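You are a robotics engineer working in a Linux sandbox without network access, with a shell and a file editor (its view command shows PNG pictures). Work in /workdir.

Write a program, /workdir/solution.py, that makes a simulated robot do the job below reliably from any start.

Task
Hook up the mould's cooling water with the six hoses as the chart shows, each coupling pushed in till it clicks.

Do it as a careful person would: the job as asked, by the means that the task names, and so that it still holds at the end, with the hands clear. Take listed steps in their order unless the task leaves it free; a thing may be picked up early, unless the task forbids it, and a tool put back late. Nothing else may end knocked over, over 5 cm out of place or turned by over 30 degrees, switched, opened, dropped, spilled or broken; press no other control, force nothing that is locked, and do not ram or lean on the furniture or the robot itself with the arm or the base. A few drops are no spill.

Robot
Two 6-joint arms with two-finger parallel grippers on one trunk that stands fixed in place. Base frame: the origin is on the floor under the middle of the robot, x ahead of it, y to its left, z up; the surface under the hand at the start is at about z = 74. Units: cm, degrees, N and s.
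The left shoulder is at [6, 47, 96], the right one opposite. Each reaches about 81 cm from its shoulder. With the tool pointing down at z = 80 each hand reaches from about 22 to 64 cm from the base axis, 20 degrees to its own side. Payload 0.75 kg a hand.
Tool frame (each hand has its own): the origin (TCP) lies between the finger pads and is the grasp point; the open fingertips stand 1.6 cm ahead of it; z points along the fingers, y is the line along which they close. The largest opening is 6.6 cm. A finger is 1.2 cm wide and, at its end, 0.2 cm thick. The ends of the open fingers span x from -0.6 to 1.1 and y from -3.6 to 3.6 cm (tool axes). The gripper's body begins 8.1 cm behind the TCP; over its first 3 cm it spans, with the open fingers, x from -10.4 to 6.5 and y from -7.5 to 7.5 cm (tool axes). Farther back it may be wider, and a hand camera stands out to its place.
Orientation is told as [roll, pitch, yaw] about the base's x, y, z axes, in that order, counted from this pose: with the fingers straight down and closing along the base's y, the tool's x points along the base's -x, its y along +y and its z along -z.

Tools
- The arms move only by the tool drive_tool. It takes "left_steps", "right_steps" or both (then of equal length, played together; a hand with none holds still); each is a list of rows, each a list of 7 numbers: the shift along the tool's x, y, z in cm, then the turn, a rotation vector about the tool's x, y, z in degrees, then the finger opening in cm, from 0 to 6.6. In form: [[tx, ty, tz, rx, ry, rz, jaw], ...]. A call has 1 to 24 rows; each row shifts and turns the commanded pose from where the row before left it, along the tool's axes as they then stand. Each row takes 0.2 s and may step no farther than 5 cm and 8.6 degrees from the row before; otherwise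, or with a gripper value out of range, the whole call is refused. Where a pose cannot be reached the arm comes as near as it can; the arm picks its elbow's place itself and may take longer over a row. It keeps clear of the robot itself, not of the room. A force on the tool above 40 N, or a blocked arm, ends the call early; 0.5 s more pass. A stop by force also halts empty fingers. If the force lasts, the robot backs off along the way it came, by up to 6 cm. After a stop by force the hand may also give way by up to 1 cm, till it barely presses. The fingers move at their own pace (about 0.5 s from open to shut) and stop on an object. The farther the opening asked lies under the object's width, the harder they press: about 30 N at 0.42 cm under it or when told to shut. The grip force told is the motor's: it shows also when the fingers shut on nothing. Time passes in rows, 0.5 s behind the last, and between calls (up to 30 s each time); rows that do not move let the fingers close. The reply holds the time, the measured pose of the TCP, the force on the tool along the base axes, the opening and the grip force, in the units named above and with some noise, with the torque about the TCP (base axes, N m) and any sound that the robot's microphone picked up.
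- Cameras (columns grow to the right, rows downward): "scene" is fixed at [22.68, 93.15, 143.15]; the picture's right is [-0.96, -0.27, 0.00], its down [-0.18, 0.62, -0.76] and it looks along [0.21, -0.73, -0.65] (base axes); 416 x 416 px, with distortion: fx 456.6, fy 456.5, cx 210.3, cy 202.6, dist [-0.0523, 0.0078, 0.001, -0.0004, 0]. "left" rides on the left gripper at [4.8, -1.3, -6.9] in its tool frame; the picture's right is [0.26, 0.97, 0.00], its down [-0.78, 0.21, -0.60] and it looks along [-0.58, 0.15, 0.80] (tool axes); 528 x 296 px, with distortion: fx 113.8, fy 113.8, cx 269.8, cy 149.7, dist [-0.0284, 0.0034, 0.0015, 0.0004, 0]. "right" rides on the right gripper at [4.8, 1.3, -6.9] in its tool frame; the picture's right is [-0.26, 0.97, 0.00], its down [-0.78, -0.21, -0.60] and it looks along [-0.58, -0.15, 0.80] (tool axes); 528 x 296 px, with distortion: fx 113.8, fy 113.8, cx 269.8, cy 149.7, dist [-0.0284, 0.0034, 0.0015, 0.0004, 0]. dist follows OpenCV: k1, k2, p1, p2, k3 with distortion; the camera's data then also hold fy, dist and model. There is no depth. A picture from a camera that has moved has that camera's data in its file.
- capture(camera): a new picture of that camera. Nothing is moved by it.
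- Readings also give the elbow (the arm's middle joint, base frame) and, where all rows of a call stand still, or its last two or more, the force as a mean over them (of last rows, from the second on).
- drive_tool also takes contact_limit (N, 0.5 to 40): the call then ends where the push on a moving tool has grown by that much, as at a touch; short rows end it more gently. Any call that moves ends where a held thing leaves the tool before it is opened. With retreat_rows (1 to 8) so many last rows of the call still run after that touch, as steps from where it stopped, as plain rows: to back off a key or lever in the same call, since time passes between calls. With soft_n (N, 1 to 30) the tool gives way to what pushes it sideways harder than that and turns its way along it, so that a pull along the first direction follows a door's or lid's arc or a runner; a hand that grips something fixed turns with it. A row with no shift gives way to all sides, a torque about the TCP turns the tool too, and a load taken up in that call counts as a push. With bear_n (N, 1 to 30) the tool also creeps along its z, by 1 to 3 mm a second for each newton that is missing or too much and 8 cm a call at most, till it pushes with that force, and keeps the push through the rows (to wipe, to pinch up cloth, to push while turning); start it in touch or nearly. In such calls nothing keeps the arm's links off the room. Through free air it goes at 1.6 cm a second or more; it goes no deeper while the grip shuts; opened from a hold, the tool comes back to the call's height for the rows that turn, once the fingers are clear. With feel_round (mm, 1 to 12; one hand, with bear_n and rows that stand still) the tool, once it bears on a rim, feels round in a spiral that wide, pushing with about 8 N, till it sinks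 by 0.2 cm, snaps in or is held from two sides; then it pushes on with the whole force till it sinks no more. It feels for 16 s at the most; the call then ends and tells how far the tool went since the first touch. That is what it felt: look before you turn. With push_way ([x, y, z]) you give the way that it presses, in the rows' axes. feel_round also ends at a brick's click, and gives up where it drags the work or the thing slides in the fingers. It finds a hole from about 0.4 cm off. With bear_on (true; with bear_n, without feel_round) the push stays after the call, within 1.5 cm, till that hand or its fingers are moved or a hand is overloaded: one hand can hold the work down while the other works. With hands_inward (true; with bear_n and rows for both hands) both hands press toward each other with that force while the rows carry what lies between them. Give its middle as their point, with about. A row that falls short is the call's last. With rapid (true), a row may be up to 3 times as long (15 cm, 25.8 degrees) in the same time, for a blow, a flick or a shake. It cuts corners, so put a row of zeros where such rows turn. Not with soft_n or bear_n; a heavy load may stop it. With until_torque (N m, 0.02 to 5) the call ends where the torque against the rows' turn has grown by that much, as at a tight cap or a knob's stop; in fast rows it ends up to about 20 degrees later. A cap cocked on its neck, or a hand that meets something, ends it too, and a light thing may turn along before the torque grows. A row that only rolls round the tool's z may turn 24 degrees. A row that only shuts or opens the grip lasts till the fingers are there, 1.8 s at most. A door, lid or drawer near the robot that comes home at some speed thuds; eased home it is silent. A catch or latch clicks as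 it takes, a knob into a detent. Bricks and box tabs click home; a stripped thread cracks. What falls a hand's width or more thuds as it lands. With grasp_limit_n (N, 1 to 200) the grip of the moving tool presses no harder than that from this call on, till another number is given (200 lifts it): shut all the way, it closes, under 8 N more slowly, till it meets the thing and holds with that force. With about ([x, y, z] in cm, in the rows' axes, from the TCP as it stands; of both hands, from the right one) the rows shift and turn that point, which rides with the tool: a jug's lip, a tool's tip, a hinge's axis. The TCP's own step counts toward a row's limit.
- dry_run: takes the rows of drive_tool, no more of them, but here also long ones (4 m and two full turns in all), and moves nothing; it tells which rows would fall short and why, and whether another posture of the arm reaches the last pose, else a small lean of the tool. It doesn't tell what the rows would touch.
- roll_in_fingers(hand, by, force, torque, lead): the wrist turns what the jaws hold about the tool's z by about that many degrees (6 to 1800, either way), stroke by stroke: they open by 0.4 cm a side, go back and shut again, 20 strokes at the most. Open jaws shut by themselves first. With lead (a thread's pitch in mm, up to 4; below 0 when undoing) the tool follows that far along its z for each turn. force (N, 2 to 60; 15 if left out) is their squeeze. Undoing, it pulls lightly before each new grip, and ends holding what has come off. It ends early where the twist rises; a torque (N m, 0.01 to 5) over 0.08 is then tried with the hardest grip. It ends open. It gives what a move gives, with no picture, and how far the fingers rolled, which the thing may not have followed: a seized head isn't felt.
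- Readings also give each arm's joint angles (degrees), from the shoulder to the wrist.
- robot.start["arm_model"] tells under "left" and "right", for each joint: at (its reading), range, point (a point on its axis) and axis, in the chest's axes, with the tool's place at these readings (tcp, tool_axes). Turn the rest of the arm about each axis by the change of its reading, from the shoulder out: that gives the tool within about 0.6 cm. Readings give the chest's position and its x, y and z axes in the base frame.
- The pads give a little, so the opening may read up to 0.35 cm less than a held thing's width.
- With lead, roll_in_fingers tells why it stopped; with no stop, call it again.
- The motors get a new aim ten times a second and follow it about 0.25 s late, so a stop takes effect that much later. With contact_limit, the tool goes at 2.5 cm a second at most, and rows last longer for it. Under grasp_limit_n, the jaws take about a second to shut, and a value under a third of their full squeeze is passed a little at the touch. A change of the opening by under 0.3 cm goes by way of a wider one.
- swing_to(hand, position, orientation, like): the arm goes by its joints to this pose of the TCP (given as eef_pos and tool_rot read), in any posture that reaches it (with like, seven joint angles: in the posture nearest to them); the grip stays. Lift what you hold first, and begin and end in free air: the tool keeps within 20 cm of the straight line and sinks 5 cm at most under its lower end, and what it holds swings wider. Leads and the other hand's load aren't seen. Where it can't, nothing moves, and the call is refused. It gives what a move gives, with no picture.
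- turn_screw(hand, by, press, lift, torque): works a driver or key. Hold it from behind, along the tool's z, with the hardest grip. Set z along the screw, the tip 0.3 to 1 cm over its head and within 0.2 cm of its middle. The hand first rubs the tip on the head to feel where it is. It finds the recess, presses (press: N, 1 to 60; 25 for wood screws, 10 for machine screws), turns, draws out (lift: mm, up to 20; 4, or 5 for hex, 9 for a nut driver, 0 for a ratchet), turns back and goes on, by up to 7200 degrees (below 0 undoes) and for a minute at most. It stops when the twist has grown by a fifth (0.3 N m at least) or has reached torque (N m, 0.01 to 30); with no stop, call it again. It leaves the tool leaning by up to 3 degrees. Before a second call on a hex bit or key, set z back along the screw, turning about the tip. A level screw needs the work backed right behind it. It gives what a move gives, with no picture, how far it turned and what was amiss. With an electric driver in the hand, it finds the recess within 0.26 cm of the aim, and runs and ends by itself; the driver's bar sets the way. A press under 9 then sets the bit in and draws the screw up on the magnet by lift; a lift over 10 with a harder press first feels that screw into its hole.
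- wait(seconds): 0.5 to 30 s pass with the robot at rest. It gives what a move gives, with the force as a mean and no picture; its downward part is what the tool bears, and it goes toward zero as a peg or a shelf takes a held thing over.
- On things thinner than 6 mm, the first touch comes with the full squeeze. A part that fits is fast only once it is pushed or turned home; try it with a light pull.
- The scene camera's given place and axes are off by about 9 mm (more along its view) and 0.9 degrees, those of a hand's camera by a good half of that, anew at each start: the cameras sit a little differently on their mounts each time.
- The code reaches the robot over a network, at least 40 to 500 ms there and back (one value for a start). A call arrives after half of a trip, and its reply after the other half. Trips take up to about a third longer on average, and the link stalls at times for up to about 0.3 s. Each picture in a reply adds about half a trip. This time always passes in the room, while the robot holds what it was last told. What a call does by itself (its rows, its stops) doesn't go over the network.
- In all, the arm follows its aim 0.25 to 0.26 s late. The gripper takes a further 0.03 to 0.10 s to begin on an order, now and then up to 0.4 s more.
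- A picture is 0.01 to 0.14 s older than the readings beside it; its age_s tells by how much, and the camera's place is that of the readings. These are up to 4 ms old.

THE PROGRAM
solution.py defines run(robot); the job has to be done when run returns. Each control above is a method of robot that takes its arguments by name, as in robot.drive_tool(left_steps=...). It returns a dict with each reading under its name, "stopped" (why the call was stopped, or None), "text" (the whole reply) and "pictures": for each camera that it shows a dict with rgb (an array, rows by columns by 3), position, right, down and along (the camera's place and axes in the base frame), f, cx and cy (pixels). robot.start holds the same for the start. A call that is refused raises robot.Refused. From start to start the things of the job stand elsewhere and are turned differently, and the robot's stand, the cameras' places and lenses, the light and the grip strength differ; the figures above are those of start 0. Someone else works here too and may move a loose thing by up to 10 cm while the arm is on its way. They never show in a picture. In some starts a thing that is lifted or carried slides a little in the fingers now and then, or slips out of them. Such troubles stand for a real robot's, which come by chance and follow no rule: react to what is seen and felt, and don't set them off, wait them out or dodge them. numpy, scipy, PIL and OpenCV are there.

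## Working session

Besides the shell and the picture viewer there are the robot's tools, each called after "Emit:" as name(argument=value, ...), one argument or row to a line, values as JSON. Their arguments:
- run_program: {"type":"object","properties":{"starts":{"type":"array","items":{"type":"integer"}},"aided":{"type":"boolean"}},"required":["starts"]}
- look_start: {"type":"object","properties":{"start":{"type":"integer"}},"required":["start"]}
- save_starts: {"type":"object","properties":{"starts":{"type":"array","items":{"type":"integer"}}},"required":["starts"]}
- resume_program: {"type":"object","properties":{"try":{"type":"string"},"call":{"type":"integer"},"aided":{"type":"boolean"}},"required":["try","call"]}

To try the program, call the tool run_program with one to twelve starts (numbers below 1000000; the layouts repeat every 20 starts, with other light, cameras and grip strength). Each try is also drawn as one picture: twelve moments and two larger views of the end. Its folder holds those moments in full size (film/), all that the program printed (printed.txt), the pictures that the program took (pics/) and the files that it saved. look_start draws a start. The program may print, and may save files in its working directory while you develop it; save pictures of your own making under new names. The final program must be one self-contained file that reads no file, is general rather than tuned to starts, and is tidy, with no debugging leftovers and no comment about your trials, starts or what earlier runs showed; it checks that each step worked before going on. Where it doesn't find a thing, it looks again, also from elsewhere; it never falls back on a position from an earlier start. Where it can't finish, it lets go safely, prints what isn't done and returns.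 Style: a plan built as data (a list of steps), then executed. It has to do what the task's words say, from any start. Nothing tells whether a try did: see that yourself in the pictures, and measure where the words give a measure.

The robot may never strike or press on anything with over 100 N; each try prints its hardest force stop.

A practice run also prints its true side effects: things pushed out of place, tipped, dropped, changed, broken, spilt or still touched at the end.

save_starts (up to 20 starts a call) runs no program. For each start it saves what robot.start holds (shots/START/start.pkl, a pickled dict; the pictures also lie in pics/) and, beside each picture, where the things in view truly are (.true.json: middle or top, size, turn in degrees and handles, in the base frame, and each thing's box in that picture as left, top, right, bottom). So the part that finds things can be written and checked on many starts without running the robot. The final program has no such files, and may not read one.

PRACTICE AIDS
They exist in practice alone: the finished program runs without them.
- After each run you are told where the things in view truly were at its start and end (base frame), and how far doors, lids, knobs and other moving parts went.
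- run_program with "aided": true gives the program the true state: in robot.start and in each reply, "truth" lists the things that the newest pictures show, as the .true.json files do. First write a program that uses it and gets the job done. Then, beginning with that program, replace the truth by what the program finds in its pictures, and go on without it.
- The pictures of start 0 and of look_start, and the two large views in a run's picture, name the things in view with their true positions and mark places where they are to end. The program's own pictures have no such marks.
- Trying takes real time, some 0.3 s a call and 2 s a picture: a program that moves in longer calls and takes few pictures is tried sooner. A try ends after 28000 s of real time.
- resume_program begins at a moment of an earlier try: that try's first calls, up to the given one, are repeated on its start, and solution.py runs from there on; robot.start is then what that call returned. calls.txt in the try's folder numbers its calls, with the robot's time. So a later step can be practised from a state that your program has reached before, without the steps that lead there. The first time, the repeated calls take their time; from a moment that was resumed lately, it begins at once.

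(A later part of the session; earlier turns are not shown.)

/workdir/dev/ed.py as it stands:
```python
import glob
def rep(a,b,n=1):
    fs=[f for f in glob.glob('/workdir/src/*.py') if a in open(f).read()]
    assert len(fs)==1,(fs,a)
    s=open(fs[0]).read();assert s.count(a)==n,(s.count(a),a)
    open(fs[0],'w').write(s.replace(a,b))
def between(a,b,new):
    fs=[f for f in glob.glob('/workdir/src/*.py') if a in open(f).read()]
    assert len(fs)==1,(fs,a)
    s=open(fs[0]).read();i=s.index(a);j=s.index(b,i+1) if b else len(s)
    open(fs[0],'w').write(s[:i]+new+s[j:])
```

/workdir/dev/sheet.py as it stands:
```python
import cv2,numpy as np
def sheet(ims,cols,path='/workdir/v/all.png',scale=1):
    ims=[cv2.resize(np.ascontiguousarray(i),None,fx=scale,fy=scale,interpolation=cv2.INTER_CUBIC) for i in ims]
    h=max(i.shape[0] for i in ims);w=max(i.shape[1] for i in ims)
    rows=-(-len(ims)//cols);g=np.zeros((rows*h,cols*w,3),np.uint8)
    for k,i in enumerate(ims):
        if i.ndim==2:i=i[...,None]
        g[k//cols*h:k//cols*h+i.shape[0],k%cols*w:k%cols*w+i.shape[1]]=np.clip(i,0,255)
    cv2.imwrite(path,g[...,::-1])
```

Emit:
run_program(
  starts=[310,311,312,313,314,315,316,317,318,319],
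)

```text
start 310: the program ran to its end; ended at 818 s after 479 calls; force stops 0; side effects: none; picture: runs/036_start310/film.png
truly, at the start (base frame, cm): black hose middle [49.2, 34.8, 74.6]; hose coupling middle [58.7, 33.7, 74.9], turned -119.0 degrees; hose coupling middle [55.2, 27.3, 74.9], turned -119.0 degrees; red hose middle [38.9, 3.5, 74.6]; hose coupling middle [47.3, 9.4, 74.9], turned -75.0 degrees; hose coupling middle [49.1, 2.4, 74.9], turned -75.0 degrees; blue hose middle [38.0, -11.0, 74.6]; hose coupling middle [48.6, -4.5, 74.9], turned -75.0 degrees; hose coupling middle [50.4, -11.5, 74.9], turned -75.0 degrees; blue hose middle [33.1, -22.5, 74.6]; hose coupling middle [45.3, -20.1, 74.9], turned -96.0 degrees; hose coupling middle [44.6, -27.3, 74.9], turned -96.0 degrees; red hose middle [33.6, -41.6, 74.6]; hose coupling middle [40.8, -34.3, 74.9], turned -65.0 degrees; hose coupling middle [43.9, -40.8, 74.9], turned -65.0 degrees; black hose middle [34.6, -51.2, 74.6]
truly, at the end (base frame, cm): black hose middle [45.1, 11.6, 77.7]; hose coupling middle [53.6, 16.4, 78.2], turned -85.0 degrees; hose coupling middle [54.2, 8.3, 78.2], turned -86.0 degrees; red hose middle [46.1, -5.4, 77.8]; hose coupling middle [54.9, -0.5, 78.2], turned -86.0 degrees; hose coupling middle [56.4, -8.7, 78.3], turned -89.0 degrees; blue hose middle [44.0, -5.4, 77.2]; hose coupling middle [54.5, 3.6, 78.2], turned -83.0 degrees; hose coupling middle [56.4, -12.8, 78.2], turned -92.0 degrees; blue hose middle [44.8, -23.9, 76.9]; hose coupling middle [56.4, -17.1, 78.2], turned -89.0 degrees; hose coupling middle [56.0, -33.0, 78.1], turned -107.0 degrees; red hose middle [47.2, -24.4, 77.6]; hose coupling middle [56.4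, -21.2, 78.2], turned -92.0 degrees; hose coupling middle [57.1, -29.1, 78.2], turned -104.0 degrees; black hose middle [45.1, -39.0, 77.7]
All six hoses are connected.

start 311: the program ran to its end; ended at 741 s after 461 calls; force stops 0; side effects: none; picture: runs/036_start311/film.png
truly, at the start (base frame, cm): black hose middle [50.8, 39.5, 74.6]; hose coupling middle [60.3, 39.8, 74.9], turned -110.0 degrees; hose coupling middle [57.8, 33.0, 74.9], turned -110.0 degrees; red hose middle [34.3, 26.6, 74.6]; hose coupling middle [44.1, 29.6, 74.9], turned -94.0 degrees; hose coupling middle [43.7, 22.4, 74.9], turned -94.0 degrees; blue hose middle [32.6, 5.5, 74.6]; hose coupling middle [44.9, 3.0, 74.9], turned -118.0 degrees; hose coupling middle [41.5, -3.3, 74.9], turned -118.0 degrees; blue hose middle [39.8, -6.9, 75.6]; hose coupling middle [51.1, -2.6, 74.9], turned -86.0 degrees; hose coupling middle [51.9, -9.9, 75.0], turned -84.0 degrees; red hose middle [38.5, -22.4, 74.6]; hose coupling middle [48.8, -23.0, 74.9], turned -113.0 degrees; hose coupling middle [45.9, -29.6, 74.9], turned -113.0 degrees; black hose middle [29.0, -44.8, 74.6]
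truly, at the end (base frame, cm): black hose middle [45.3, 24.3, 77.7]; hose coupling middle [54.7, 26.5, 78.2], turned -102.0 degrees; hose coupling middle [53.1, 18.5, 78.2], turned -102.0 degrees; red hose middle [44.6, 4.7, 77.6]; hose coupling middle [51.3, 9.8, 78.2], turned -100.0 degrees; hose coupling middle [56.4, 1.3, 78.2], turned -90.0 degrees; blue hose middle [43.1, 5.1, 76.9]; hose coupling middle [52.1, 13.8, 78.2], turned -98.0 degrees; hose coupling middle [56.4, -2.8, 78.2], turned -92.0 degrees; blue hose middle [45.7, -16.8, 78.8]; hose coupling middle [56.4, -7.2, 78.1], turned -86.0 degrees; hose coupling middle [57.3, -24.8, 78.2], turned -81.0 degrees; red hose middle [46.9, -16.9, 77.7]; hose coupling middle [56.4, -11.4, 78.2], turned -88.0 degrees; hose coupling middle [56.4, -20.7, 78.2], turned -79.0 degrees; black hose middle [50.6, -35.4, 77.7]
All six hoses are connected.

start 312: the program ran to its end; ended at 684 s after 425 calls; force stops 0; side effects: none; picture: runs/036_start312/film.png
truly, at the start (base frame, cm): black hose middle [46.3, 37.6, 74.6]; hose coupling middle [55.9, 37.4, 74.9], turned -113.0 degrees; hose coupling middle [53.1, 30.8, 74.9], turned -113.0 degrees; red hose middle [37.2, 8.8, 74.6]; hose coupling middle [45.2, 15.3, 74.9], turned -71.0 degrees; hose coupling middle [47.3, 8.9, 74.9], turned -69.0 degrees; blue hose middle [31.8, -0.2, 74.6]; hose coupling middle [43.7, -1.6, 74.9], turned -112.0 degrees; hose coupling middle [42.9, -4.7, 74.9], turned -96.0 degrees; blue hose middle [39.7, -19.8, 74.6]; hose coupling middle [51.4, -15.6, 74.9], turned -87.0 degrees; hose coupling middle [51.8, -22.8, 74.9], turned -87.0 degrees; red hose middle [38.0, -29.4, 74.6]; hose coupling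 middle [48.3, -29.0, 74.9], turned -108.0 degrees; hose coupling middle [46.0, -35.8, 74.9], turned -108.0 degrees; black hose middle [40.7, -47.6, 74.6]
truly, at the end (base frame, cm): black hose middle [44.5, 16.8, 77.8]; hose coupling middle [53.3, 21.1, 78.2], turned -89.0 degrees; hose coupling middle [53.5, 12.9, 78.2], turned -89.0 degrees; red hose middle [45.5, -0.8, 77.5]; hose coupling middle [53.7, 4.1, 78.2], turned -88.0 degrees; hose coupling middle [56.4, -3.7, 78.2], turned -90.0 degrees; blue hose middle [43.5, -0.8, 77.1]; hose coupling middle [53.6, 8.2, 78.2], turned -86.0 degrees; hose coupling middle [56.4, -7.8, 78.2], turned -91.0 degrees; blue hose middle [44.9, -20.8, 77.1]; hose coupling middle [56.4, -12.2, 78.2], turned -88.0 degrees; hose coupling middle [56.1, -29.9, 78.2], turned -94.0 degrees; red hose middle [46.8, -20.9, 77.6]; hose coupling middle [56.4, -16.3, 78.2], turned -90.0 degrees; hose coupling middle [56.3, -25.8, 78.2], turned -92.0 degrees; black hose middle [47.1, -38.4, 77.7]
All six hoses are connected.

start 313: the program ran to its end; ended at 839 s after 458 calls; force stops 1, the hardest at 40 N; side effects: none; picture: runs/036_start313/film.png
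truly, at the start (base frame, cm): black hose middle [45.1, 42.0, 74.6]; hose coupling middle [51.9, 48.7, 74.9], turned -68.0 degrees; hose coupling middle [54.7, 42.0, 74.9], turned -68.0 degrees; red hose middle [30.4, 23.6, 74.6]; hose coupling middle [40.1, 27.3, 74.9], turned -90.0 degrees; hose coupling middle [40.1, 20.1, 74.9], turned -89.0 degrees; blue hose middle [26.4, 5.9, 74.6]; hose coupling middle [38.5, 8.9, 74.9], turned -93.0 degrees; hose coupling middle [38.2, 1.7, 74.9], turned -93.0 degrees; blue hose middle [25.9, -9.0, 74.6]; hose coupling middle [36.9, -3.2, 74.9], turned -79.0 degrees; hose coupling middle [38.3, -10.2, 74.9], turned -79.0 degrees; red hose middle [29.0, -22.8, 74.6]; hose coupling middle [38.6, -19.1, 74.9], turned -89.0 degrees; hose coupling middle [38.8, -26.1, 74.9], turned -88.0 degrees; black hose middle [33.3, -36.2, 74.6]
truly, at the end (base frame, cm): black hose middle [42.8, 24.0, 77.6]; hose coupling middle [50.0, 30.6, 78.1], turned -73.0 degrees; hose coupling middle [52.4, 22.8, 78.2], turned -73.0 degrees; red hose middle [43.8, 10.5, 77.4]; hose coupling middle [54.9, 14.4, 78.2], turned -75.0 degrees; hose coupling middle [51.4, 6.3, 78.2], turned -89.0 degrees; blue hose middle [41.3, 9.8, 76.6]; hose coupling middle [53.7, 18.3, 78.1], turned -74.0 degrees; hose coupling middle [51.4, 2.1, 78.2], turned -91.0 degrees; blue hose middle [40.9, -8.2, 76.9]; hose coupling middle [51.4, -2.1, 78.2], turned -90.0 degrees; hose coupling middle [53.4, -15.8, 78.2], turned -113.0 degrees; red hose middle [43.9, -8.8, 77.0]; hose coupling middle [51.4, -6.2, 78.2], turned -93.0 degrees; hose coupling middle [54.9, -12.0, 78.1], turned -108.0 degrees; black hose middle [41.8, -20.2, 77.7]
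All six hoses are connected.

start 314: the program ran to its end; ended at 779 s after 506 calls; force stops 0; side effects: none; picture: runs/036_start314/film.png
truly, at the start (base frame, cm): black hose middle [47.7, 36.3, 74.6]; hose coupling middle [55.8, 41.4, 74.9], turned -80.0 degrees; hose coupling middle [57.1, 34.3, 74.9], turned -80.0 degrees; red hose middle [36.1, 15.9, 74.6]; hose coupling middle [45.1, 20.8, 74.9], turned -82.0 degrees; hose coupling middle [46.1, 13.7, 74.9], turned -82.0 degrees; blue hose middle [52.0, -2.1, 79.3]; hose coupling middle [52.7, 10.6, 75.2], turned -12.0 degrees; hose coupling middle [61.2, 6.5, 82.6], turned -32.0 degrees; blue hose middle [38.1, 4.8, 74.6]; hose coupling middle [50.5, 4.6, 74.9], turned -109.0 degrees; hose coupling middle [48.3, -2.6, 74.9], turned -110.0 degrees; red hose middle [33.0, -23.6, 74.6]; hose coupling middle [43.2, -25.1, 74.9], turned -119.0 degrees; hose coupling middle [39.7, -31.4, 74.9], turned -119.0 degrees; black hose middle [38.1, -42.0, 74.6]
truly, at the end (base frame, cm): black hose middle [43.8, 22.3, 77.7]; hose coupling middle [52.2, 27.1, 78.2], turned -85.0 degrees; hose coupling middle [52.9, 18.9, 78.2], turned -85.0 degrees; red hose middle [45.5, 4.7, 77.5]; hose coupling middle [53.7, 10.1, 78.2], turned -85.0 degrees; hose coupling middle [56.4, 1.4, 78.2], turned -91.0 degrees; blue hose middle [43.5, 4.7, 76.9]; hose coupling middle [53.3, 14.3, 78.2], turned -83.0 degrees; hose coupling middle [56.3, -2.8, 78.1], turned -92.0 degrees; blue hose middle [43.3, -13.6, 77.1]; hose coupling middle [56.4, -7.1, 78.2], turned -89.0 degrees; hose coupling middle [53.0, -23.1, 78.1], turned -100.0 degrees; red hose middle [45.5, -13.9, 77.5]; hose coupling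 middle [56.4, -11.3, 78.2], turned -90.0 degrees; hose coupling middle [53.6, -19.1, 78.2], turned -98.0 degrees; black hose middle [43.0, -30.5, 77.6]
All six hoses are connected.

start 315: the program ran to its end; ended at 670 s after 426 calls; force stops 0; side effects: none; picture: runs/036_start315/film.png
truly, at the start (base frame, cm): black hose middle [32.2, 37.6, 74.6]; hose coupling middle [41.6, 38.9, 74.9], turned -104.0 degrees; hose coupling middle [39.9, 31.9, 74.9], turned -104.0 degrees; red hose middle [30.1, 25.0, 74.6]; hose coupling middle [40.4, 24.8, 74.9], turned -112.0 degrees; hose coupling middle [37.8, 18.1, 74.9], turned -112.0 degrees; blue hose middle [31.6, 5.3, 74.6]; hose coupling middle [43.8, 7.8, 74.9], turned -95.0 degrees; hose coupling middle [43.2, 0.7, 74.9], turned -95.0 degrees; blue hose middle [25.8, -2.7, 74.6]; hose coupling middle [38.2, -4.3, 74.9], turned -114.0 degrees; hose coupling middle [35.3, -10.8, 74.9], turned -114.0 degrees; red hose middle [32.1, -21.1, 74.6]; hose coupling middle [41.7, -17.2, 74.9], turned -88.0 degrees; hose coupling middle [41.9, -24.4, 74.9], turned -88.0 degrees; black hose middle [29.4, -42.3, 74.6]
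truly, at the end (base frame, cm): black hose middle [38.9, 23.9, 77.7]; hose coupling middle [46.3, 30.3, 78.2], turned -73.0 degrees; hose coupling middle [48.6, 22.5, 78.2], turned -74.0 degrees; red hose middle [41.7, 9.0, 77.5]; hose coupling middle [51.0, 14.1, 78.2], turned -75.0 degrees; hose coupling middle [51.4, 6.2, 78.2], turned -88.0 degrees; blue hose middle [39.2, 8.7, 76.9]; hose coupling middle [49.9, 18.1, 78.2], turned -73.0 degrees; hose coupling middle [51.4, 2.2, 78.1], turned -92.0 degrees; blue hose middle [39.1, -9.9, 77.0]; hose coupling middle [51.4, -2.2, 78.2], turned -88.0 degrees; hose coupling middle [49.7, -17.9, 78.2], turned -86.0 degrees; red hose middle [40.8, -9.8, 77.5]; hose coupling middle [51.4, -6.3, 78.2], turned -90.0 degrees; hose coupling middle [49.2, -13.8, 78.2], turned -84.0 degrees; black hose middle [41.9, -27.6, 77.7]
All six hoses are connected.

start 316: the program ran to its end; ended at 731 s after 463 calls; force stops 0; side effects: none; picture: runs/036_start316/film.png
truly, at the start (base frame, cm): black hose middle [52.6, 35.6, 74.6]; hose coupling middle [62.1, 34.2, 74.9], turned -120.0 degrees; hose coupling middle [58.5, 28.0, 74.9], turned -120.0 degrees; red hose middle [33.1, 4.8, 74.6]; hose coupling middle [42.2, 9.0, 74.9], turned -85.0 degrees; hose coupling middle [42.9, 3.8, 74.9], turned -75.0 degrees; blue hose middle [32.3, -15.1, 75.2]; hose coupling middle [43.5, -12.3, 75.2], turned 117.0 degrees; hose coupling middle [43.7, -15.2, 75.0], turned 77.0 degrees; blue hose middle [41.6, -20.8, 74.6]; hose coupling middle [53.7, -17.6, 74.9], turned -92.0 degrees; hose coupling middle [53.4, -24.8, 74.9], turned -92.0 degrees; red hose middle [31.7, -30.5, 74.6]; hose coupling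 middle [41.8, -28.6, 74.9], turned -100.0 degrees; hose coupling middle [40.5, -35.7, 74.9], turned -100.0 degrees; black hose middle [35.7, -51.5, 74.6]
truly, at the end (base frame, cm): black hose middle [44.7, 11.8, 77.7]; hose coupling middle [52.8, 17.2, 78.1], turned -81.0 degrees; hose coupling middle [54.1, 9.2, 78.2], turned -82.0 degrees; red hose middle [46.4, -5.1, 77.7]; hose coupling middle [55.5, 0.4, 78.2], turned -81.0 degrees; hose coupling middle [56.4, -8.7, 78.2], turned -89.0 degrees; blue hose middle [44.2, -5.2, 77.8]; hose coupling middle [56.4, -12.8, 78.2], turned 88.0 degrees; hose coupling middle [54.8, 4.5, 78.2], turned 102.0 degrees; blue hose middle [45.9, -24.3, 77.0]; hose coupling middle [56.4, -17.1, 78.2], turned -90.0 degrees; hose coupling middle [58.0, -33.4, 78.2], turned -116.0 degrees; red hose middle [48.8, -25.1, 77.2]; hose coupling middle [56.4, -21.2, 78.2], turned -92.0 degrees; hose coupling middle [59.8, -29.7, 78.1], turned -113.0 degrees; black hose middle [46.2, -37.2, 77.6]
All six hoses are connected.

start 317: the program ran to its end; ended at 859 s after 529 calls; force stops 2, the hardest at 40 N; side effects: none; picture: runs/036_start317/film.png
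truly, at the start (base frame, cm): black hose middle [31.1, 25.7, 74.6]; hose coupling middle [37.0, 33.3, 74.9], turned -60.0 degrees; hose coupling middle [40.6, 27.0, 74.9], turned -60.0 degrees; red hose middle [30.3, 11.5, 75.1]; hose coupling middle [38.6, 16.7, 75.0], turned -78.0 degrees; hose coupling middle [39.9, 13.4, 74.9], turned -59.0 degrees; blue hose middle [26.3, 6.9, 74.8]; hose coupling middle [38.1, 4.6, 75.0], turned -117.0 degrees; hose coupling middle [36.6, 0.4, 74.9], turned -106.0 degrees; blue hose middle [30.7, -15.5, 74.6]; hose coupling middle [39.2, -6.4, 74.9], turned -60.0 degrees; hose coupling middle [42.8, -12.6, 74.9], turned -60.0 degrees; red hose middle [40.6, -26.4, 75.2]; hose coupling middle [49.8, -22.2, 74.9], turned -86.0 degrees; hose coupling middle [50.3, -29.3, 75.0], turned -85.0 degrees; black hose middle [26.1, -29.2, 74.6]
truly, at the end (base frame, cm): black hose middle [40.2, 15.9, 77.7]; hose coupling middle [47.2, 22.7, 78.2], turned -71.0 degrees; hose coupling middle [49.9, 15.0, 78.2], turned -71.0 degrees; red hose middle [42.5, 3.3, 78.0]; hose coupling middle [51.4, 1.2, 78.2], turned 93.0 degrees; hose coupling middle [52.7, 6.8, 78.1], turned 105.0 degrees; blue hose middle [39.9, 2.7, 76.9]; hose coupling middle [51.4, 10.7, 78.2], turned -71.0 degrees; hose coupling middle [51.4, -2.9, 78.2], turned -91.0 degrees; blue hose middle [41.9, -15.7, 77.0]; hose coupling middle [51.4, -7.2, 78.2], turned -88.0 degrees; hose coupling middle [55.2, -22.5, 78.2], turned -94.0 degrees; red hose middle [44.1, -15.9, 78.2]; hose coupling middle [51.4, -11.3, 78.2], turned -90.0 degrees; hose coupling middle [55.4, -18.4, 78.1], turned -91.0 degrees; black hose middle [46.0, -30.8, 77.7]
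All six hoses are connected.

start 318: the program ran to its end; ended at 780 s after 448 calls; force stops 0; side effects: none; picture: runs/036_start318/film.png
truly, at the start (base frame, cm): black hose middle [52.2, 50.5, 74.6]; hose coupling middle [61.6, 48.7, 74.9], turned -123.0 degrees; hose coupling middle [57.7, 42.6, 74.9], turned -123.0 degrees; red hose middle [32.9, 28.6, 74.6]; hose coupling middle [42.5, 32.4, 74.9], turned -89.0 degrees; hose coupling middle [42.6, 25.2, 74.9], turned -89.0 degrees; blue hose middle [31.1, 14.1, 74.6]; hose coupling middle [43.5, 15.0, 74.9], turned -103.0 degrees; hose coupling middle [41.9, 8.0, 74.9], turned -103.0 degrees; blue hose middle [33.8, 2.2, 74.6]; hose coupling middle [46.2, 1.6, 74.9], turned -110.0 degrees; hose coupling middle [43.8, -5.2, 74.9], turned -110.0 degrees; red hose middle [39.8, -13.4, 74.6]; hose coupling middle [50.1, -13.5, 74.9], turned -111.0 degrees; hose coupling middle [47.6, -20.2, 74.9], turned -111.0 degrees; black hose middle [30.3, -26.4, 74.6]
truly, at the end (base frame, cm): black hose middle [44.9, 33.1, 77.7]; hose coupling middle [54.2, 36.0, 78.2], turned -97.0 degrees; hose coupling middle [53.1, 27.9, 78.2], turned -98.0 degrees; red hose middle [44.8, 14.2, 77.3]; hose coupling middle [51.9, 19.1, 78.2], turned -96.0 degrees; hose coupling middle [56.4, 11.3, 78.1], turned -89.0 degrees; blue hose middle [43.1, 14.5, 77.1]; hose coupling middle [52.4, 23.2, 78.2], turned -95.0 degrees; hose coupling middle [56.4, 7.2, 78.2], turned -92.0 degrees; blue hose middle [44.0, -4.2, 77.3]; hose coupling middle [56.3, 2.8, 78.2], turned -87.0 degrees; hose coupling middle [54.6, -12.9, 78.1], turned -97.0 degrees; red hose middle [46.1, -4.2, 77.6]; hose coupling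 middle [56.4, -1.3, 78.2], turned -90.0 degrees; hose coupling middle [55.0, -8.9, 78.2], turned -94.0 degrees; black hose middle [45.2, -21.0, 77.7]
All six hoses are connected.

start 319: the program ran to its end; ended at 901 s after 520 calls; force stops 0; side effects: none; picture: runs/036_start319/film.png
truly, at the start (base frame, cm): black hose middle [42.8, 31.9, 74.6]; hose coupling middle [52.3, 33.3, 74.9], turned -104.0 degrees; hose coupling middle [50.6, 26.3, 74.9], turned -104.0 degrees; red hose middle [30.9, 2.5, 74.6]; hose coupling middle [40.6, 6.1, 74.9], turned -90.0 degrees; hose coupling middle [40.6, -1.1, 74.9], turned -90.0 degrees; blue hose middle [34.5, -10.6, 74.6]; hose coupling middle [46.6, -7.6, 74.9], turned -93.0 degrees; hose coupling middle [46.3, -14.8, 74.9], turned -93.0 degrees; blue hose middle [33.3, -19.7, 77.1]; hose coupling middle [44.7, -18.5, 75.0], turned 111.0 degrees; hose coupling middle [44.9, -20.3, 75.4], turned 18.0 degrees; red hose middle [24.6, -25.5, 74.6]; hose coupling middle [34.1, -21.5, 74.9], turned -89.0 degrees; hose coupling middle [34.3, -29.1, 74.9], turned -90.0 degrees; black hose middle [32.5, -47.7, 74.6]
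truly, at the end (base frame, cm): black hose middle [40.8, 9.1, 77.7]; hose coupling middle [48.7, 14.7, 78.1], turned -79.0 degrees; hose coupling middle [50.2, 6.7, 78.2], turned -80.0 degrees; red hose middle [42.0, -5.8, 77.5]; hose coupling middle [51.8, -1.9, 78.1], turned -82.0 degrees; hose coupling middle [51.4, -8.7, 78.2], turned -90.0 degrees; blue hose middle [39.7, -6.1, 77.0]; hose coupling middle [51.1, 2.1, 78.1], turned -78.0 degrees; hose coupling middle [51.4, -12.8, 78.2], turned -91.0 degrees; blue hose middle [41.4, -23.3, 77.6]; hose coupling middle [54.4, -30.4, 78.2], turned 66.0 degrees; hose coupling middle [51.4, -17.1, 78.2], turned 90.0 degrees; red hose middle [44.6, -24.2, 76.9]; hose coupling middle [51.4, -21.2, 78.2], turned -91.0 degrees; hose coupling middle [56.1, -26.7, 78.1], turned -109.0 degrees; black hose middle [42.7, -34.5, 77.7]
All six hoses are connected.
```

```bash
cd /workdir/runs; cmp ../solution.py ../final_035.py.txt && echo same; ls 035_start300 035_start300/film; ls 035_start300/pics | tail -5; head -c 1500 035_start300/calls.txt; echo; cat 035_start300/printed.txt; for d in 035_* 036_*; do echo $d $(grep -ciE 'snap|click' $d/calls.txt) $(grep -ci thud $d/calls.txt) $(grep -ci pop $d/calls.txt) $(grep -ci stop $d/calls.txt) $(wc -l < $d/printed.txt); done
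```

```text
same
035_start300:
calls.txt
film
film.png
pics
printed.txt
solution.py

035_start300/film:
00_0s.png
01_38s.png
02_107s.png
03_154s.png
04_215s.png
05_298s.png
06_376s.png
07_518s.png
08_716s.png
09_886s.png
10_1036s.png
11_1202s.png
688_right.png
691_left.json
691_left.png
693_left.json
693_left.png
1 4.2 s drive_tool
2 6.8 s drive_tool
3 7.2 s capture
4 10.6 s drive_tool
5 10.9 s capture
6 13.7 s drive_tool
7 14.0 s capture
8 16.6 s drive_tool
9 17.0 s capture
10 19.6 s drive_tool
11 20.0 s capture
12 26.5 s drive_tool
13 29.0 s drive_tool
14 29.3 s capture
15 32.5 s drive_tool
16 32.8 s capture
17 35.6 s drive_tool
18 36.0 s capture
19 38.4 s drive_tool
20 38.7 s capture
21 41.3 s drive_tool
22 41.6 s capture
23 70.2 s drive_tool
24 73.4 s drive_tool
25 73.8 s capture
26 78.3 s drive_tool
27 78.7 s capture
28 81.0 s drive_tool
29 81.4 s capture
30 83.3 s drive_tool
31 85.4 s drive_tool
32 86.9 s drive_tool
33 92.3 s drive_tool
34 93.8 s drive_tool
35 96.0 s drive_tool
36 98.9 s drive_tool
37 99.2 s capture
38 102.6 s drive_tool
39 103.0 s capture
40 107.4 s drive_tool
41 107.7 s capture
42 109.8 s drive_tool
43 110.2 s capture
44 112.1 s drive_tool
45 114.2 s drive_tool
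46 115.6 s drive_tool
47 121.5 s drive_tool
48 122.9 s drive_tool
49 123.3 s capture
50 125.6 s drive_tool
51 126.0 s capture
52 127.9 s drive_tool
53 129.6 s drive_tool
54 131.2 s drive_tool
55 132.8 s drive_tool
56 134.5 s drive_tool
57 136.4 s drive_tool
58 137.4 s drive_tool
59 138.5 s drive_tool
60 139.5 s drive_tool
61 140.8 s drive_tool
62 141.8 s drive_tool
63 143.2 s drive_tool
64 144.7 s drive_tool
65 146.7 s drive_tool
66 149.8 s drive_tool
67 150.1 s capture
68 154.5 s drive_tool
69 154.8 s capture
70 157.2 s drive_tool
71 157.5 s capture
72 159.4 s drive_tool
73 161.5 s drive_tool
74 162.9 
All six hoses are connected.
035_start300 0 0 0 0 1
035_start301 0 0 0 0 1
035_start302 0 0 0 0 1
035_start303 0 0 0 0 1
035_start304 0 0 0 0 1
035_start305 0 0 0 0 1
035_start306 0 0 0 0 1
035_start307 0 0 0 0 1
035_start308 0 0 0 0 1
035_start309 0 0 0 0 1
036_start310 0 0 0 0 1
036_start311 0 0 0 0 1
036_start312 0 0 0 0 1
036_start313 0 0 0 0 1
036_start314 0 0 0 0 1
036_start315 0 0 0 0 1
036_start316 0 0 0 0 1
036_start317 0 0 0 0 1
036_start318 0 0 0 0 1
036_start319 0 0 0 0 1
```

```bash
cd /workdir/runs; cut -d' ' -f4- 03[56]_*/calls.txt | sort | uniq -c | sort -rn | head; python3 - <<'E'
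import glob,os
from PIL import Image, ImageDraw
ds=sorted(glob.glob('03[56]_start*'))
print(Image.open(ds[0]+'/film.png').size, Image.open(sorted(glob.glob(ds[0]+'/film/*'))[-1]).size)
# third last picture = inspection of the core half
W,H=400,224
im=Image.new('RGB',(W*4,H*5))
for i,d in enumerate(ds):
    ps=sorted(glob.glob(d+'/pics/*.png'),key=lambda p:int(os.path.basename(p).split('_')[0]))
    a=Image.open(ps[-3]).convert('RGB').crop((139,40,389,180)).resize((W,H),Image.LANCZOS)
    ImageDraw.Draw(a).text((4,4),d[-3:]+' '+os.path.basename(ps[-3]),fill=(255,255,0))
    im.paste(a,(i%4*W,i//4*H))
im.save('/workdir/v/core_end.png')
E
```

```text
   7281 drive_tool
   1976 capture
(1280, 1000) (640, 400)
```

View /workdir/v/core_end.png

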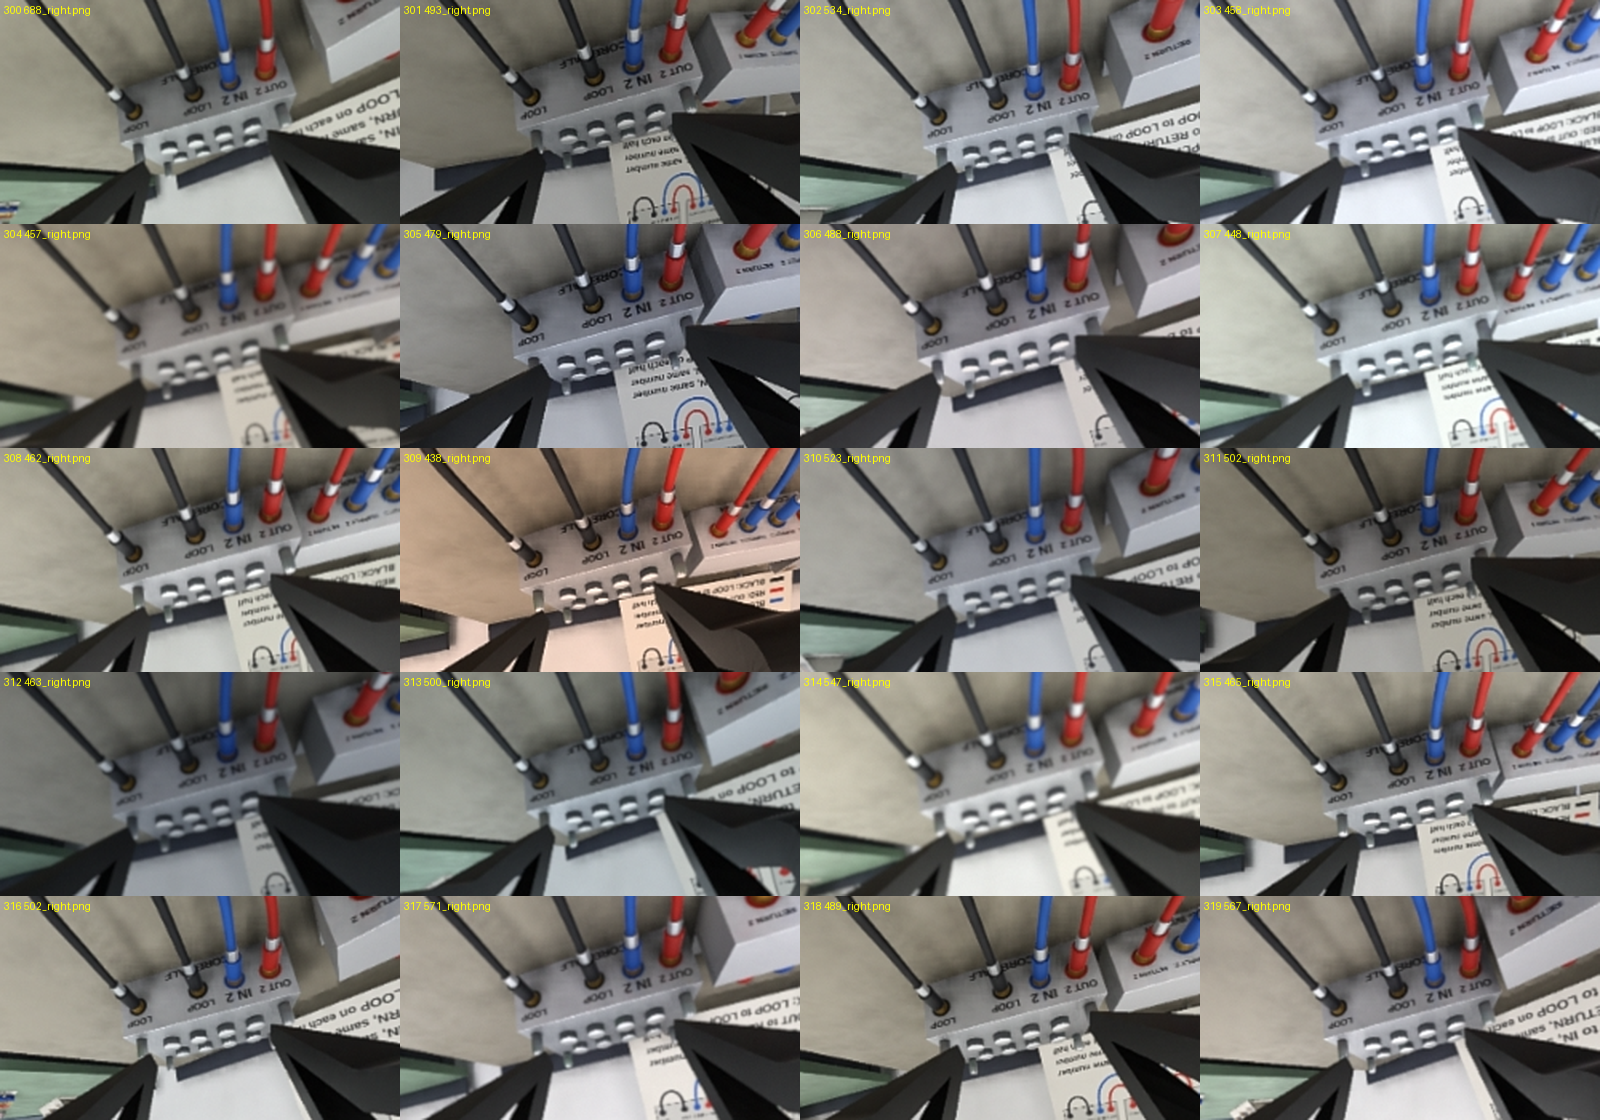

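View /workdir/runs/035_start300/film.png

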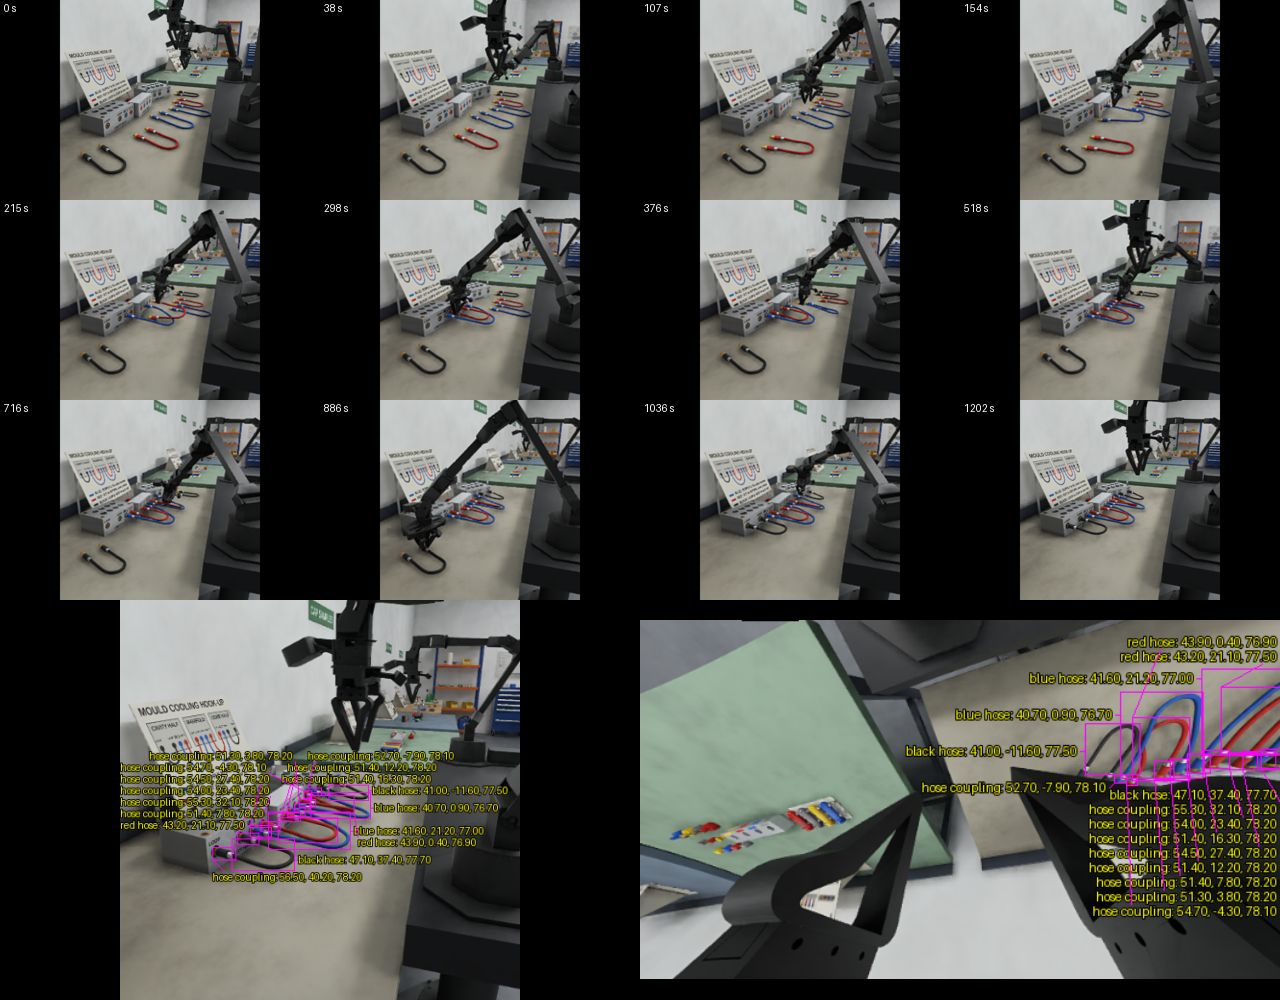

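```bash
cd /workdir/runs; python3 - <<'E'
for d in ['035_start300']:
    n=0;k=0;out=[]
    for l in open(d+'/calls.txt'):
        w=l.split()
        if w[3]=='capture':
            out.append(f'+{n} p{k}@{float(w[1]):.0f}');n=0;k+=1
        else:n+=1
    print(' '.join(out))
E
ls 035_start300/pics | grep png | head -5
```

```text
+2 p0@7 +1 p1@11 +1 p2@14 +1 p3@17 +1 p4@20 +2 p5@29 +1 p6@33 +1 p7@36 +1 p8@39 +1 p9@42 +2 p10@74 +1 p11@79 +1 p12@81 +7 p13@99 +1 p14@103 +1 p15@108 +1 p16@110 +5 p17@123 +1 p18@126 +15 p19@150 +1 p20@155 +1 p21@158 +4 p22@167 +1 p23@169 +14 p24@192 +1 p25@196 +1 p26@201 +1 p27@204 +5 p28@217 +1 p29@220 +18 p30@250 +1 p31@255 +1 p32@257 +4 p33@266 +1 p34@268 +8 p35@283 +1 p36@286 +15 p37@310 +1 p38@314 +2 p39@324 +1 p40@326 +7 p41@343 +1 p42@347 +1 p43@351 +2 p44@362 +1 p45@364 +5 p46@377 +1 p47@380 +17 p48@412 +1 p49@416 +1 p50@419 +4 p51@427 +1 p52@430 +15 p53@454 +1 p54@459 +1 p55@462 +6 p56@477 +1 p57@479 +16 p58@506 +1 p59@511 +1 p60@514 +5 p61@526 +1 p62@528 +11 p63@549 +6 p64@560 +1 p65@562 +1 p66@564 +2 p67@569 +2 p68@582 +1 p69@584 +6 p70@597 +4 p71@607 +1 p72@612 +1 p73@616 +6 p74@628 +4 p75@639 +1 p76@644 +1 p77@647 +9 p78@666 +1 p79@671 +1 p80@674 +6 p81@687 +4 p82@697 +1 p83@702 +1 p84@705 +9 p85@723 +1 p86@728 +1 p87@730 +7 p88@744 +5 p89@760 +1 p90@763 +1 p91@766 +1 p92@769 +1 p93@772 +1 p94@777 +1 p95@780 +4 p96@791 +1 p97@794 +16 p98@820 +1 p99@824 +1 p100@827 +4 p101@835 +1 p102@838 +17 p103@867 +1 p104@871 +1 p105@876 +1 p106@879 +5 p107@892 +1 p108@894 +16 p109@920 +1 p110@925 +1 p111@927 +4 p112@937 +1 p113@940 +17 p114@970 +2 p115@980 +1 p116@985 +2 p117@994 +2 p118@1005 +1 p119@1008 +6 p120@1021 +4 p121@1031 +1 p122@1036 +1 p123@1039 +1 p124@1042 +9 p125@1060 +2 p126@1072 +1 p127@1074 +8 p128@1091 +2 p129@1102 +1 p130@1106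 +10 p131@1126 +2 p132@1137 +1 p133@1140 +1 p134@1143 +6 p135@1156 +1 p136@1158 +16 p137@1183 +2 p138@1193 +1 p139@1198
000_left.png
000_right.png
000_scene.png
004_left.png
006_left.png
```

```bash
cd /workdir/dev; cat > pics.py <<'E'
import glob,os,sys
from PIL import Image, ImageDraw
W,H=400,300
tiles=[]
for a in sys.argv[1:]:
    run,ks=a.split(':')
    d='/workdir/runs/'+run.replace('_','_start')
    ps=[p for p in sorted(glob.glob(d+'/pics/*.png'),key=lambda p:int(os.path.basename(p).split('_')[0])) if '/000_' not in p]
    for k in ks.split(','):
        a=Image.open(ps[int(k)]).convert('RGB').crop((124,0,404,210)).rotate(180).resize((W,H),Image.LANCZOS)
        ImageDraw.Draw(a).text((4,4),f'{run} p{k} '+os.path.basename(ps[int(k)]),fill=(255,255,0))
        tiles.append(a)
im=Image.new('RGB',(W*min(4,len(tiles)),H*((len(tiles)+3)//4)))
for i,a in enumerate(tiles): im.paste(a,(i%4*W,i//4*H))
im.save('/workdir/v/all.png')
E
python3 pics.py 035_300:58,60,61,62,63,64,66,67,69,70,71,73,74,77,78,81,85,88,92,95
```

```text
(no output)
```

View /workdir/v/all.png

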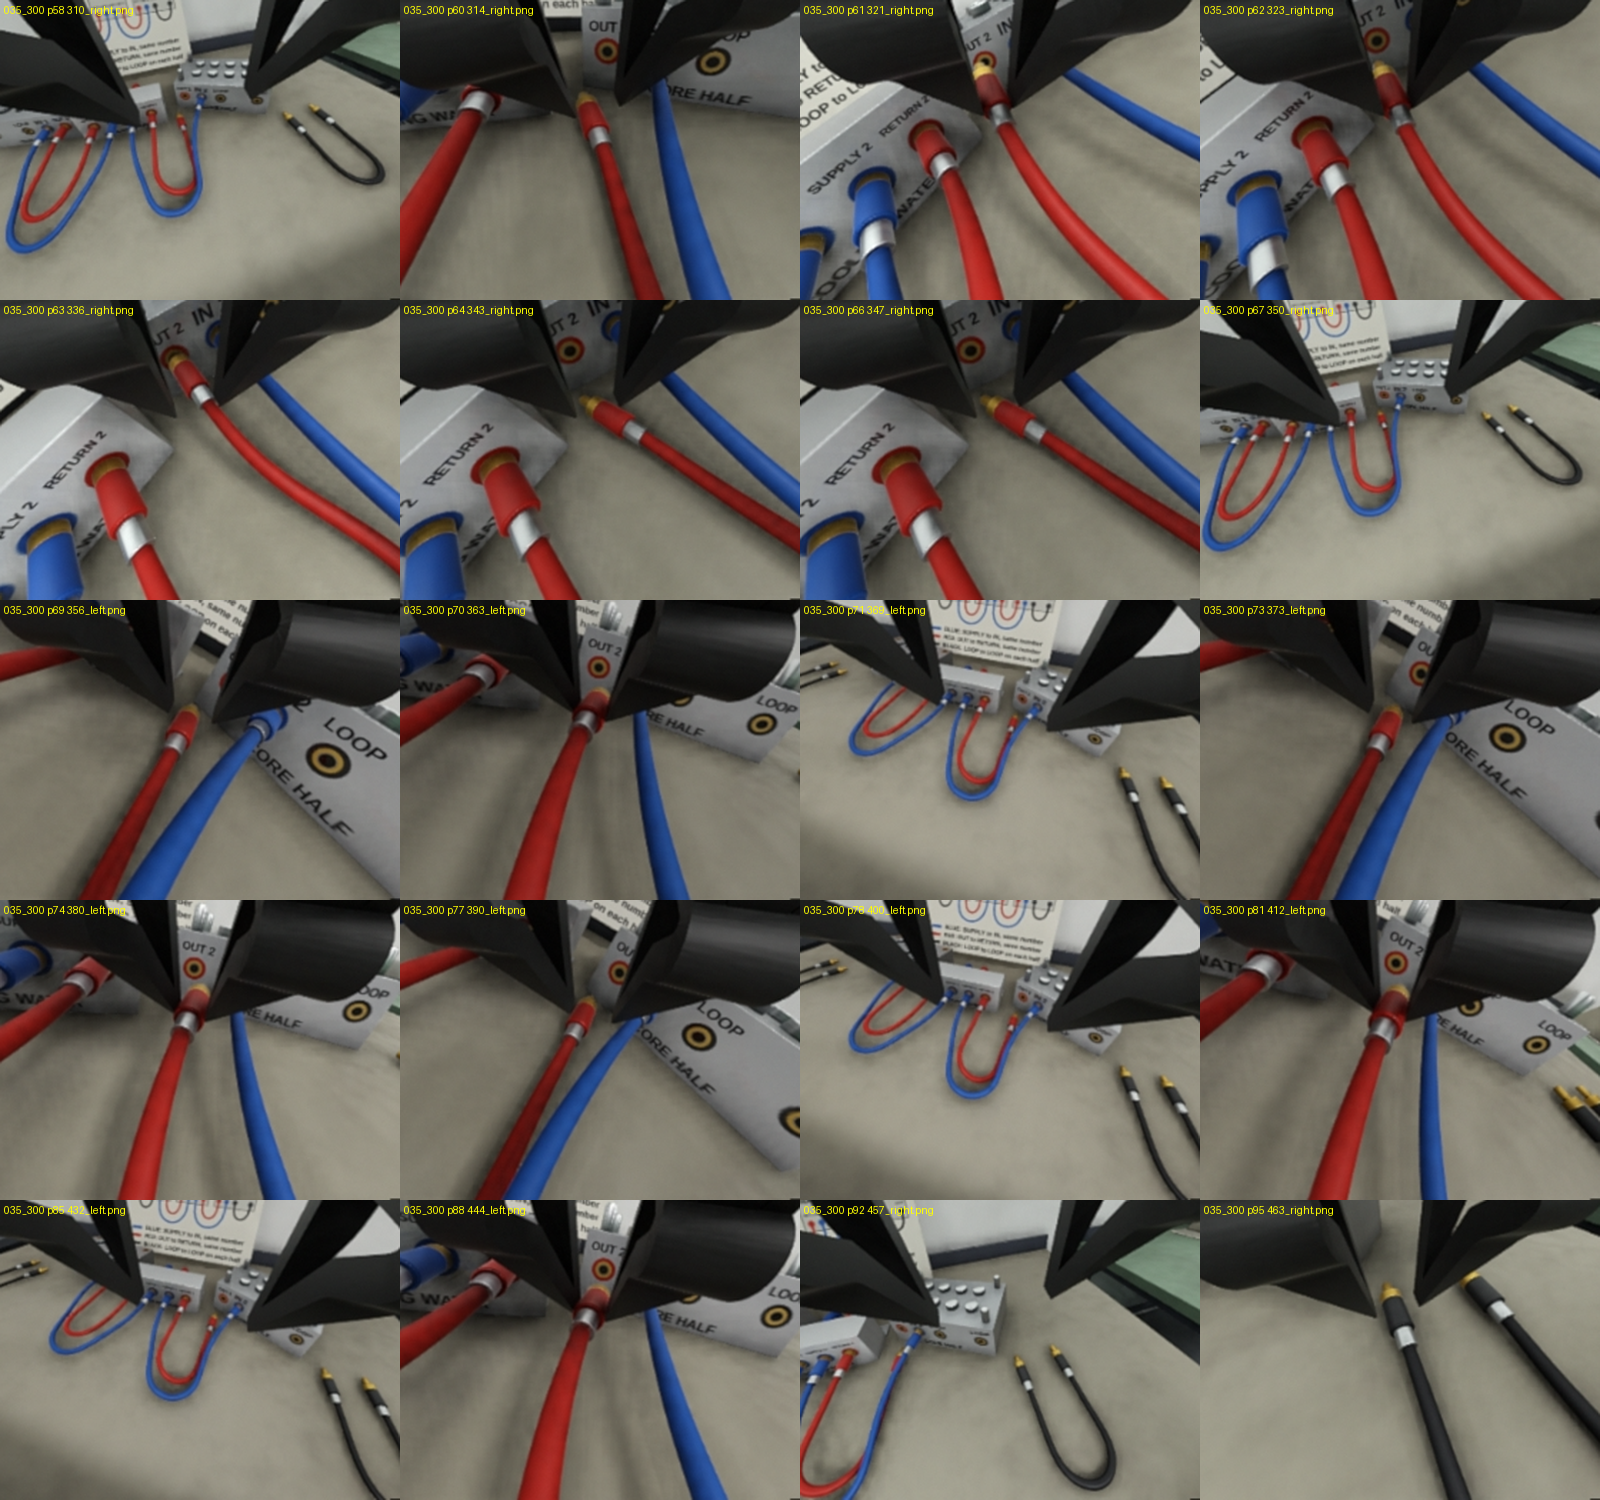

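```bash
cd /workdir/dev; cat lib.py; cat e1.py | head -30; python3 sum.py 034_180; python3 pics.py 035_300:115,117,119,120,124,125,127,128,130,131,134,135
```

```text
import glob,pickle,sys,time
sys.path.insert(0,'/workdir/dev')
for f in sorted(glob.glob('/workdir/src/[a-z]_*.py')): exec(compile(open(f).read(),f,'exec'))
from sheet import sheet
LAST['quiet']=1
np.set_printoptions(precision=2,suppress=True,linewidth=200)
def rawview(pic,r,side):
    v=View(pic,np.array(r[side+'_eef_pos']),euler('xyz',r[side+'_tool_rot'])@FINGERS_DOWN,r[side+'_grip_width'])
    v.tp,v.tR,v.w=v.hand_p,v.hand_R,v.width
    return v
def mask(v):
    for s in(-1,1): v.hide(v.tp+finger_corners(v.w,s)@v.tR.T)
def draw(v,cs=(),k=2,box=None,pts=(),text=''):
    im=np.clip(v.rgb*165,0,255);im[v.free==0,1]+=30
    im=np.clip(cv2.resize(im[::-1,::-1],None,fx=k,fy=k,interpolation=cv2.INTER_CUBIC),0,255).astype(np.uint8)
    px=lambda P:np.round((np.array([527.5,295.5])-v.pixel(P))*k-.5).astype(int)
    for c in cs:
        R=frame_along(c.axis);P=coupling_outline(c.colour,(v.p-c.centre)@R)[0]@R.T+c.centre
        for u in px(P): cv2.circle(im,tuple(map(int,u)),0 if k<3 else 1,(0,255,0),-1)
        cv2.putText(im,f'{c.colour[2]}{c.found:.2f}',tuple(map(int,px(c.centre+4*c.axis))),0,.4,(0,255,255))
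    for P in pts:
        for u in px(np.array(P)): cv2.circle(im,tuple(map(int,u)),1,(255,0,255),-1)
    if box: im=im[int(box[0]*k):int(box[1]*k),int(box[2]*k):int(box[3]*k)].copy()
    cv2.putText(im,text,(3,14),0,.5,(0,255,0))
    return im
def truths(T):
    return [(np.array(t['centre']),heading(np.radians(t['yaw']+90),np.radians(t.get('tilt',90)-90))) for t in T if t['name']=='hose coupling']
class FakeRobot: pass
def load(run):
    d=glob.glob(f'/workdir/runs/{run.replace("_","_start")}')[0]
    L,st,_=pickle.load(open(d+'/log.pkl','rb'))
    return L,mkjob(st),[l for l in L if l[0]=='pic']
def mkjob(st):
    job=Job.__new__(Job);job.bench=_bench(st);job.mouths,job.axes=st['mouths'],st['axes']
    job.arms=[Arm.__new__(Arm) for _ in(0,1)]
    for a,d in zip(job.arms,st['arms']): vars(a).update(d)
    return job
def getview(job,l):
    arm=job.arms[l[1]=='right']
    v=arm.correct(View(l[2],*l[3]));v.tp,v.tR=arm.pose(v.joints);v.truth=truths(l[5] or []);v.tag=l[6];v.arm=arm;return v
from ed import *
import re
def sub(f,a,b):
    s=open('../src/'+f).read();assert s.count(a)==1,(a,s.count(a));open('../src/'+f,'w').write(s.replace(a,b))
def span(f,a,z,b):
    s=open('../src/'+f).read();assert s.count(a)==1,(a,s.count(a));i=s.index(a);j=s.index(z,i) if z else len(s);open('../src/'+f,'w').write(s[:i]+b+s[j:])
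## 034_180
58 c25 p10 L1 >P l k0.0 p15
83 c39 p14 L2 >5 l k0.0 p15 t10 h17 h17 P23@1.3!
123 c66 p19 L1 >2 l k0.0 p15 h17 h17 P23@1.3!
161 c94 p25 L2 >4 l k0.0 p15 t5 h15 h16 SWEEP [-0.01 -8.    4.5 ] P19@1.3!
204 c122 p30 L1 >3 l k0.0 p15 h13 h13 P23@1.2!
244 c152 p36 L1 >P r k0.0 p15 down[-0.07, 0.35, 0.18]
275 c169 p41 L2 >6 l k0.1 p15 down[-0.13, 0.05, -0.31] t11 h14 h14 P23@1.4!
328 c200 p46 L1 >9 r k0.5 p20 r6 h21 h20 P25@1.3!
364 c228 p51 L2 >7 r k0.6 p25 t h23 h24 SWEEP [-0.33  7.06  4.5 ] P19@1.1!
408 c256 p56 L1 >8 r k4.6 p25 h26 h27 P25@1.1!
448 c285 p61 L2 >10 r k0.0 p15 t8 h15 h14 P26@1.5!
489 c314 p66 L1 >11 r k1.6 p20 h21?0.63 h21?0.62 P23@1.4!
532 c345 p72 L2 >1 l k0.0 p15 t8 h17 h16 P23@1.3!
571 c372 p77 L1 >0 l k0.8 p10 h10 h9 P23@1.3! L 0
```

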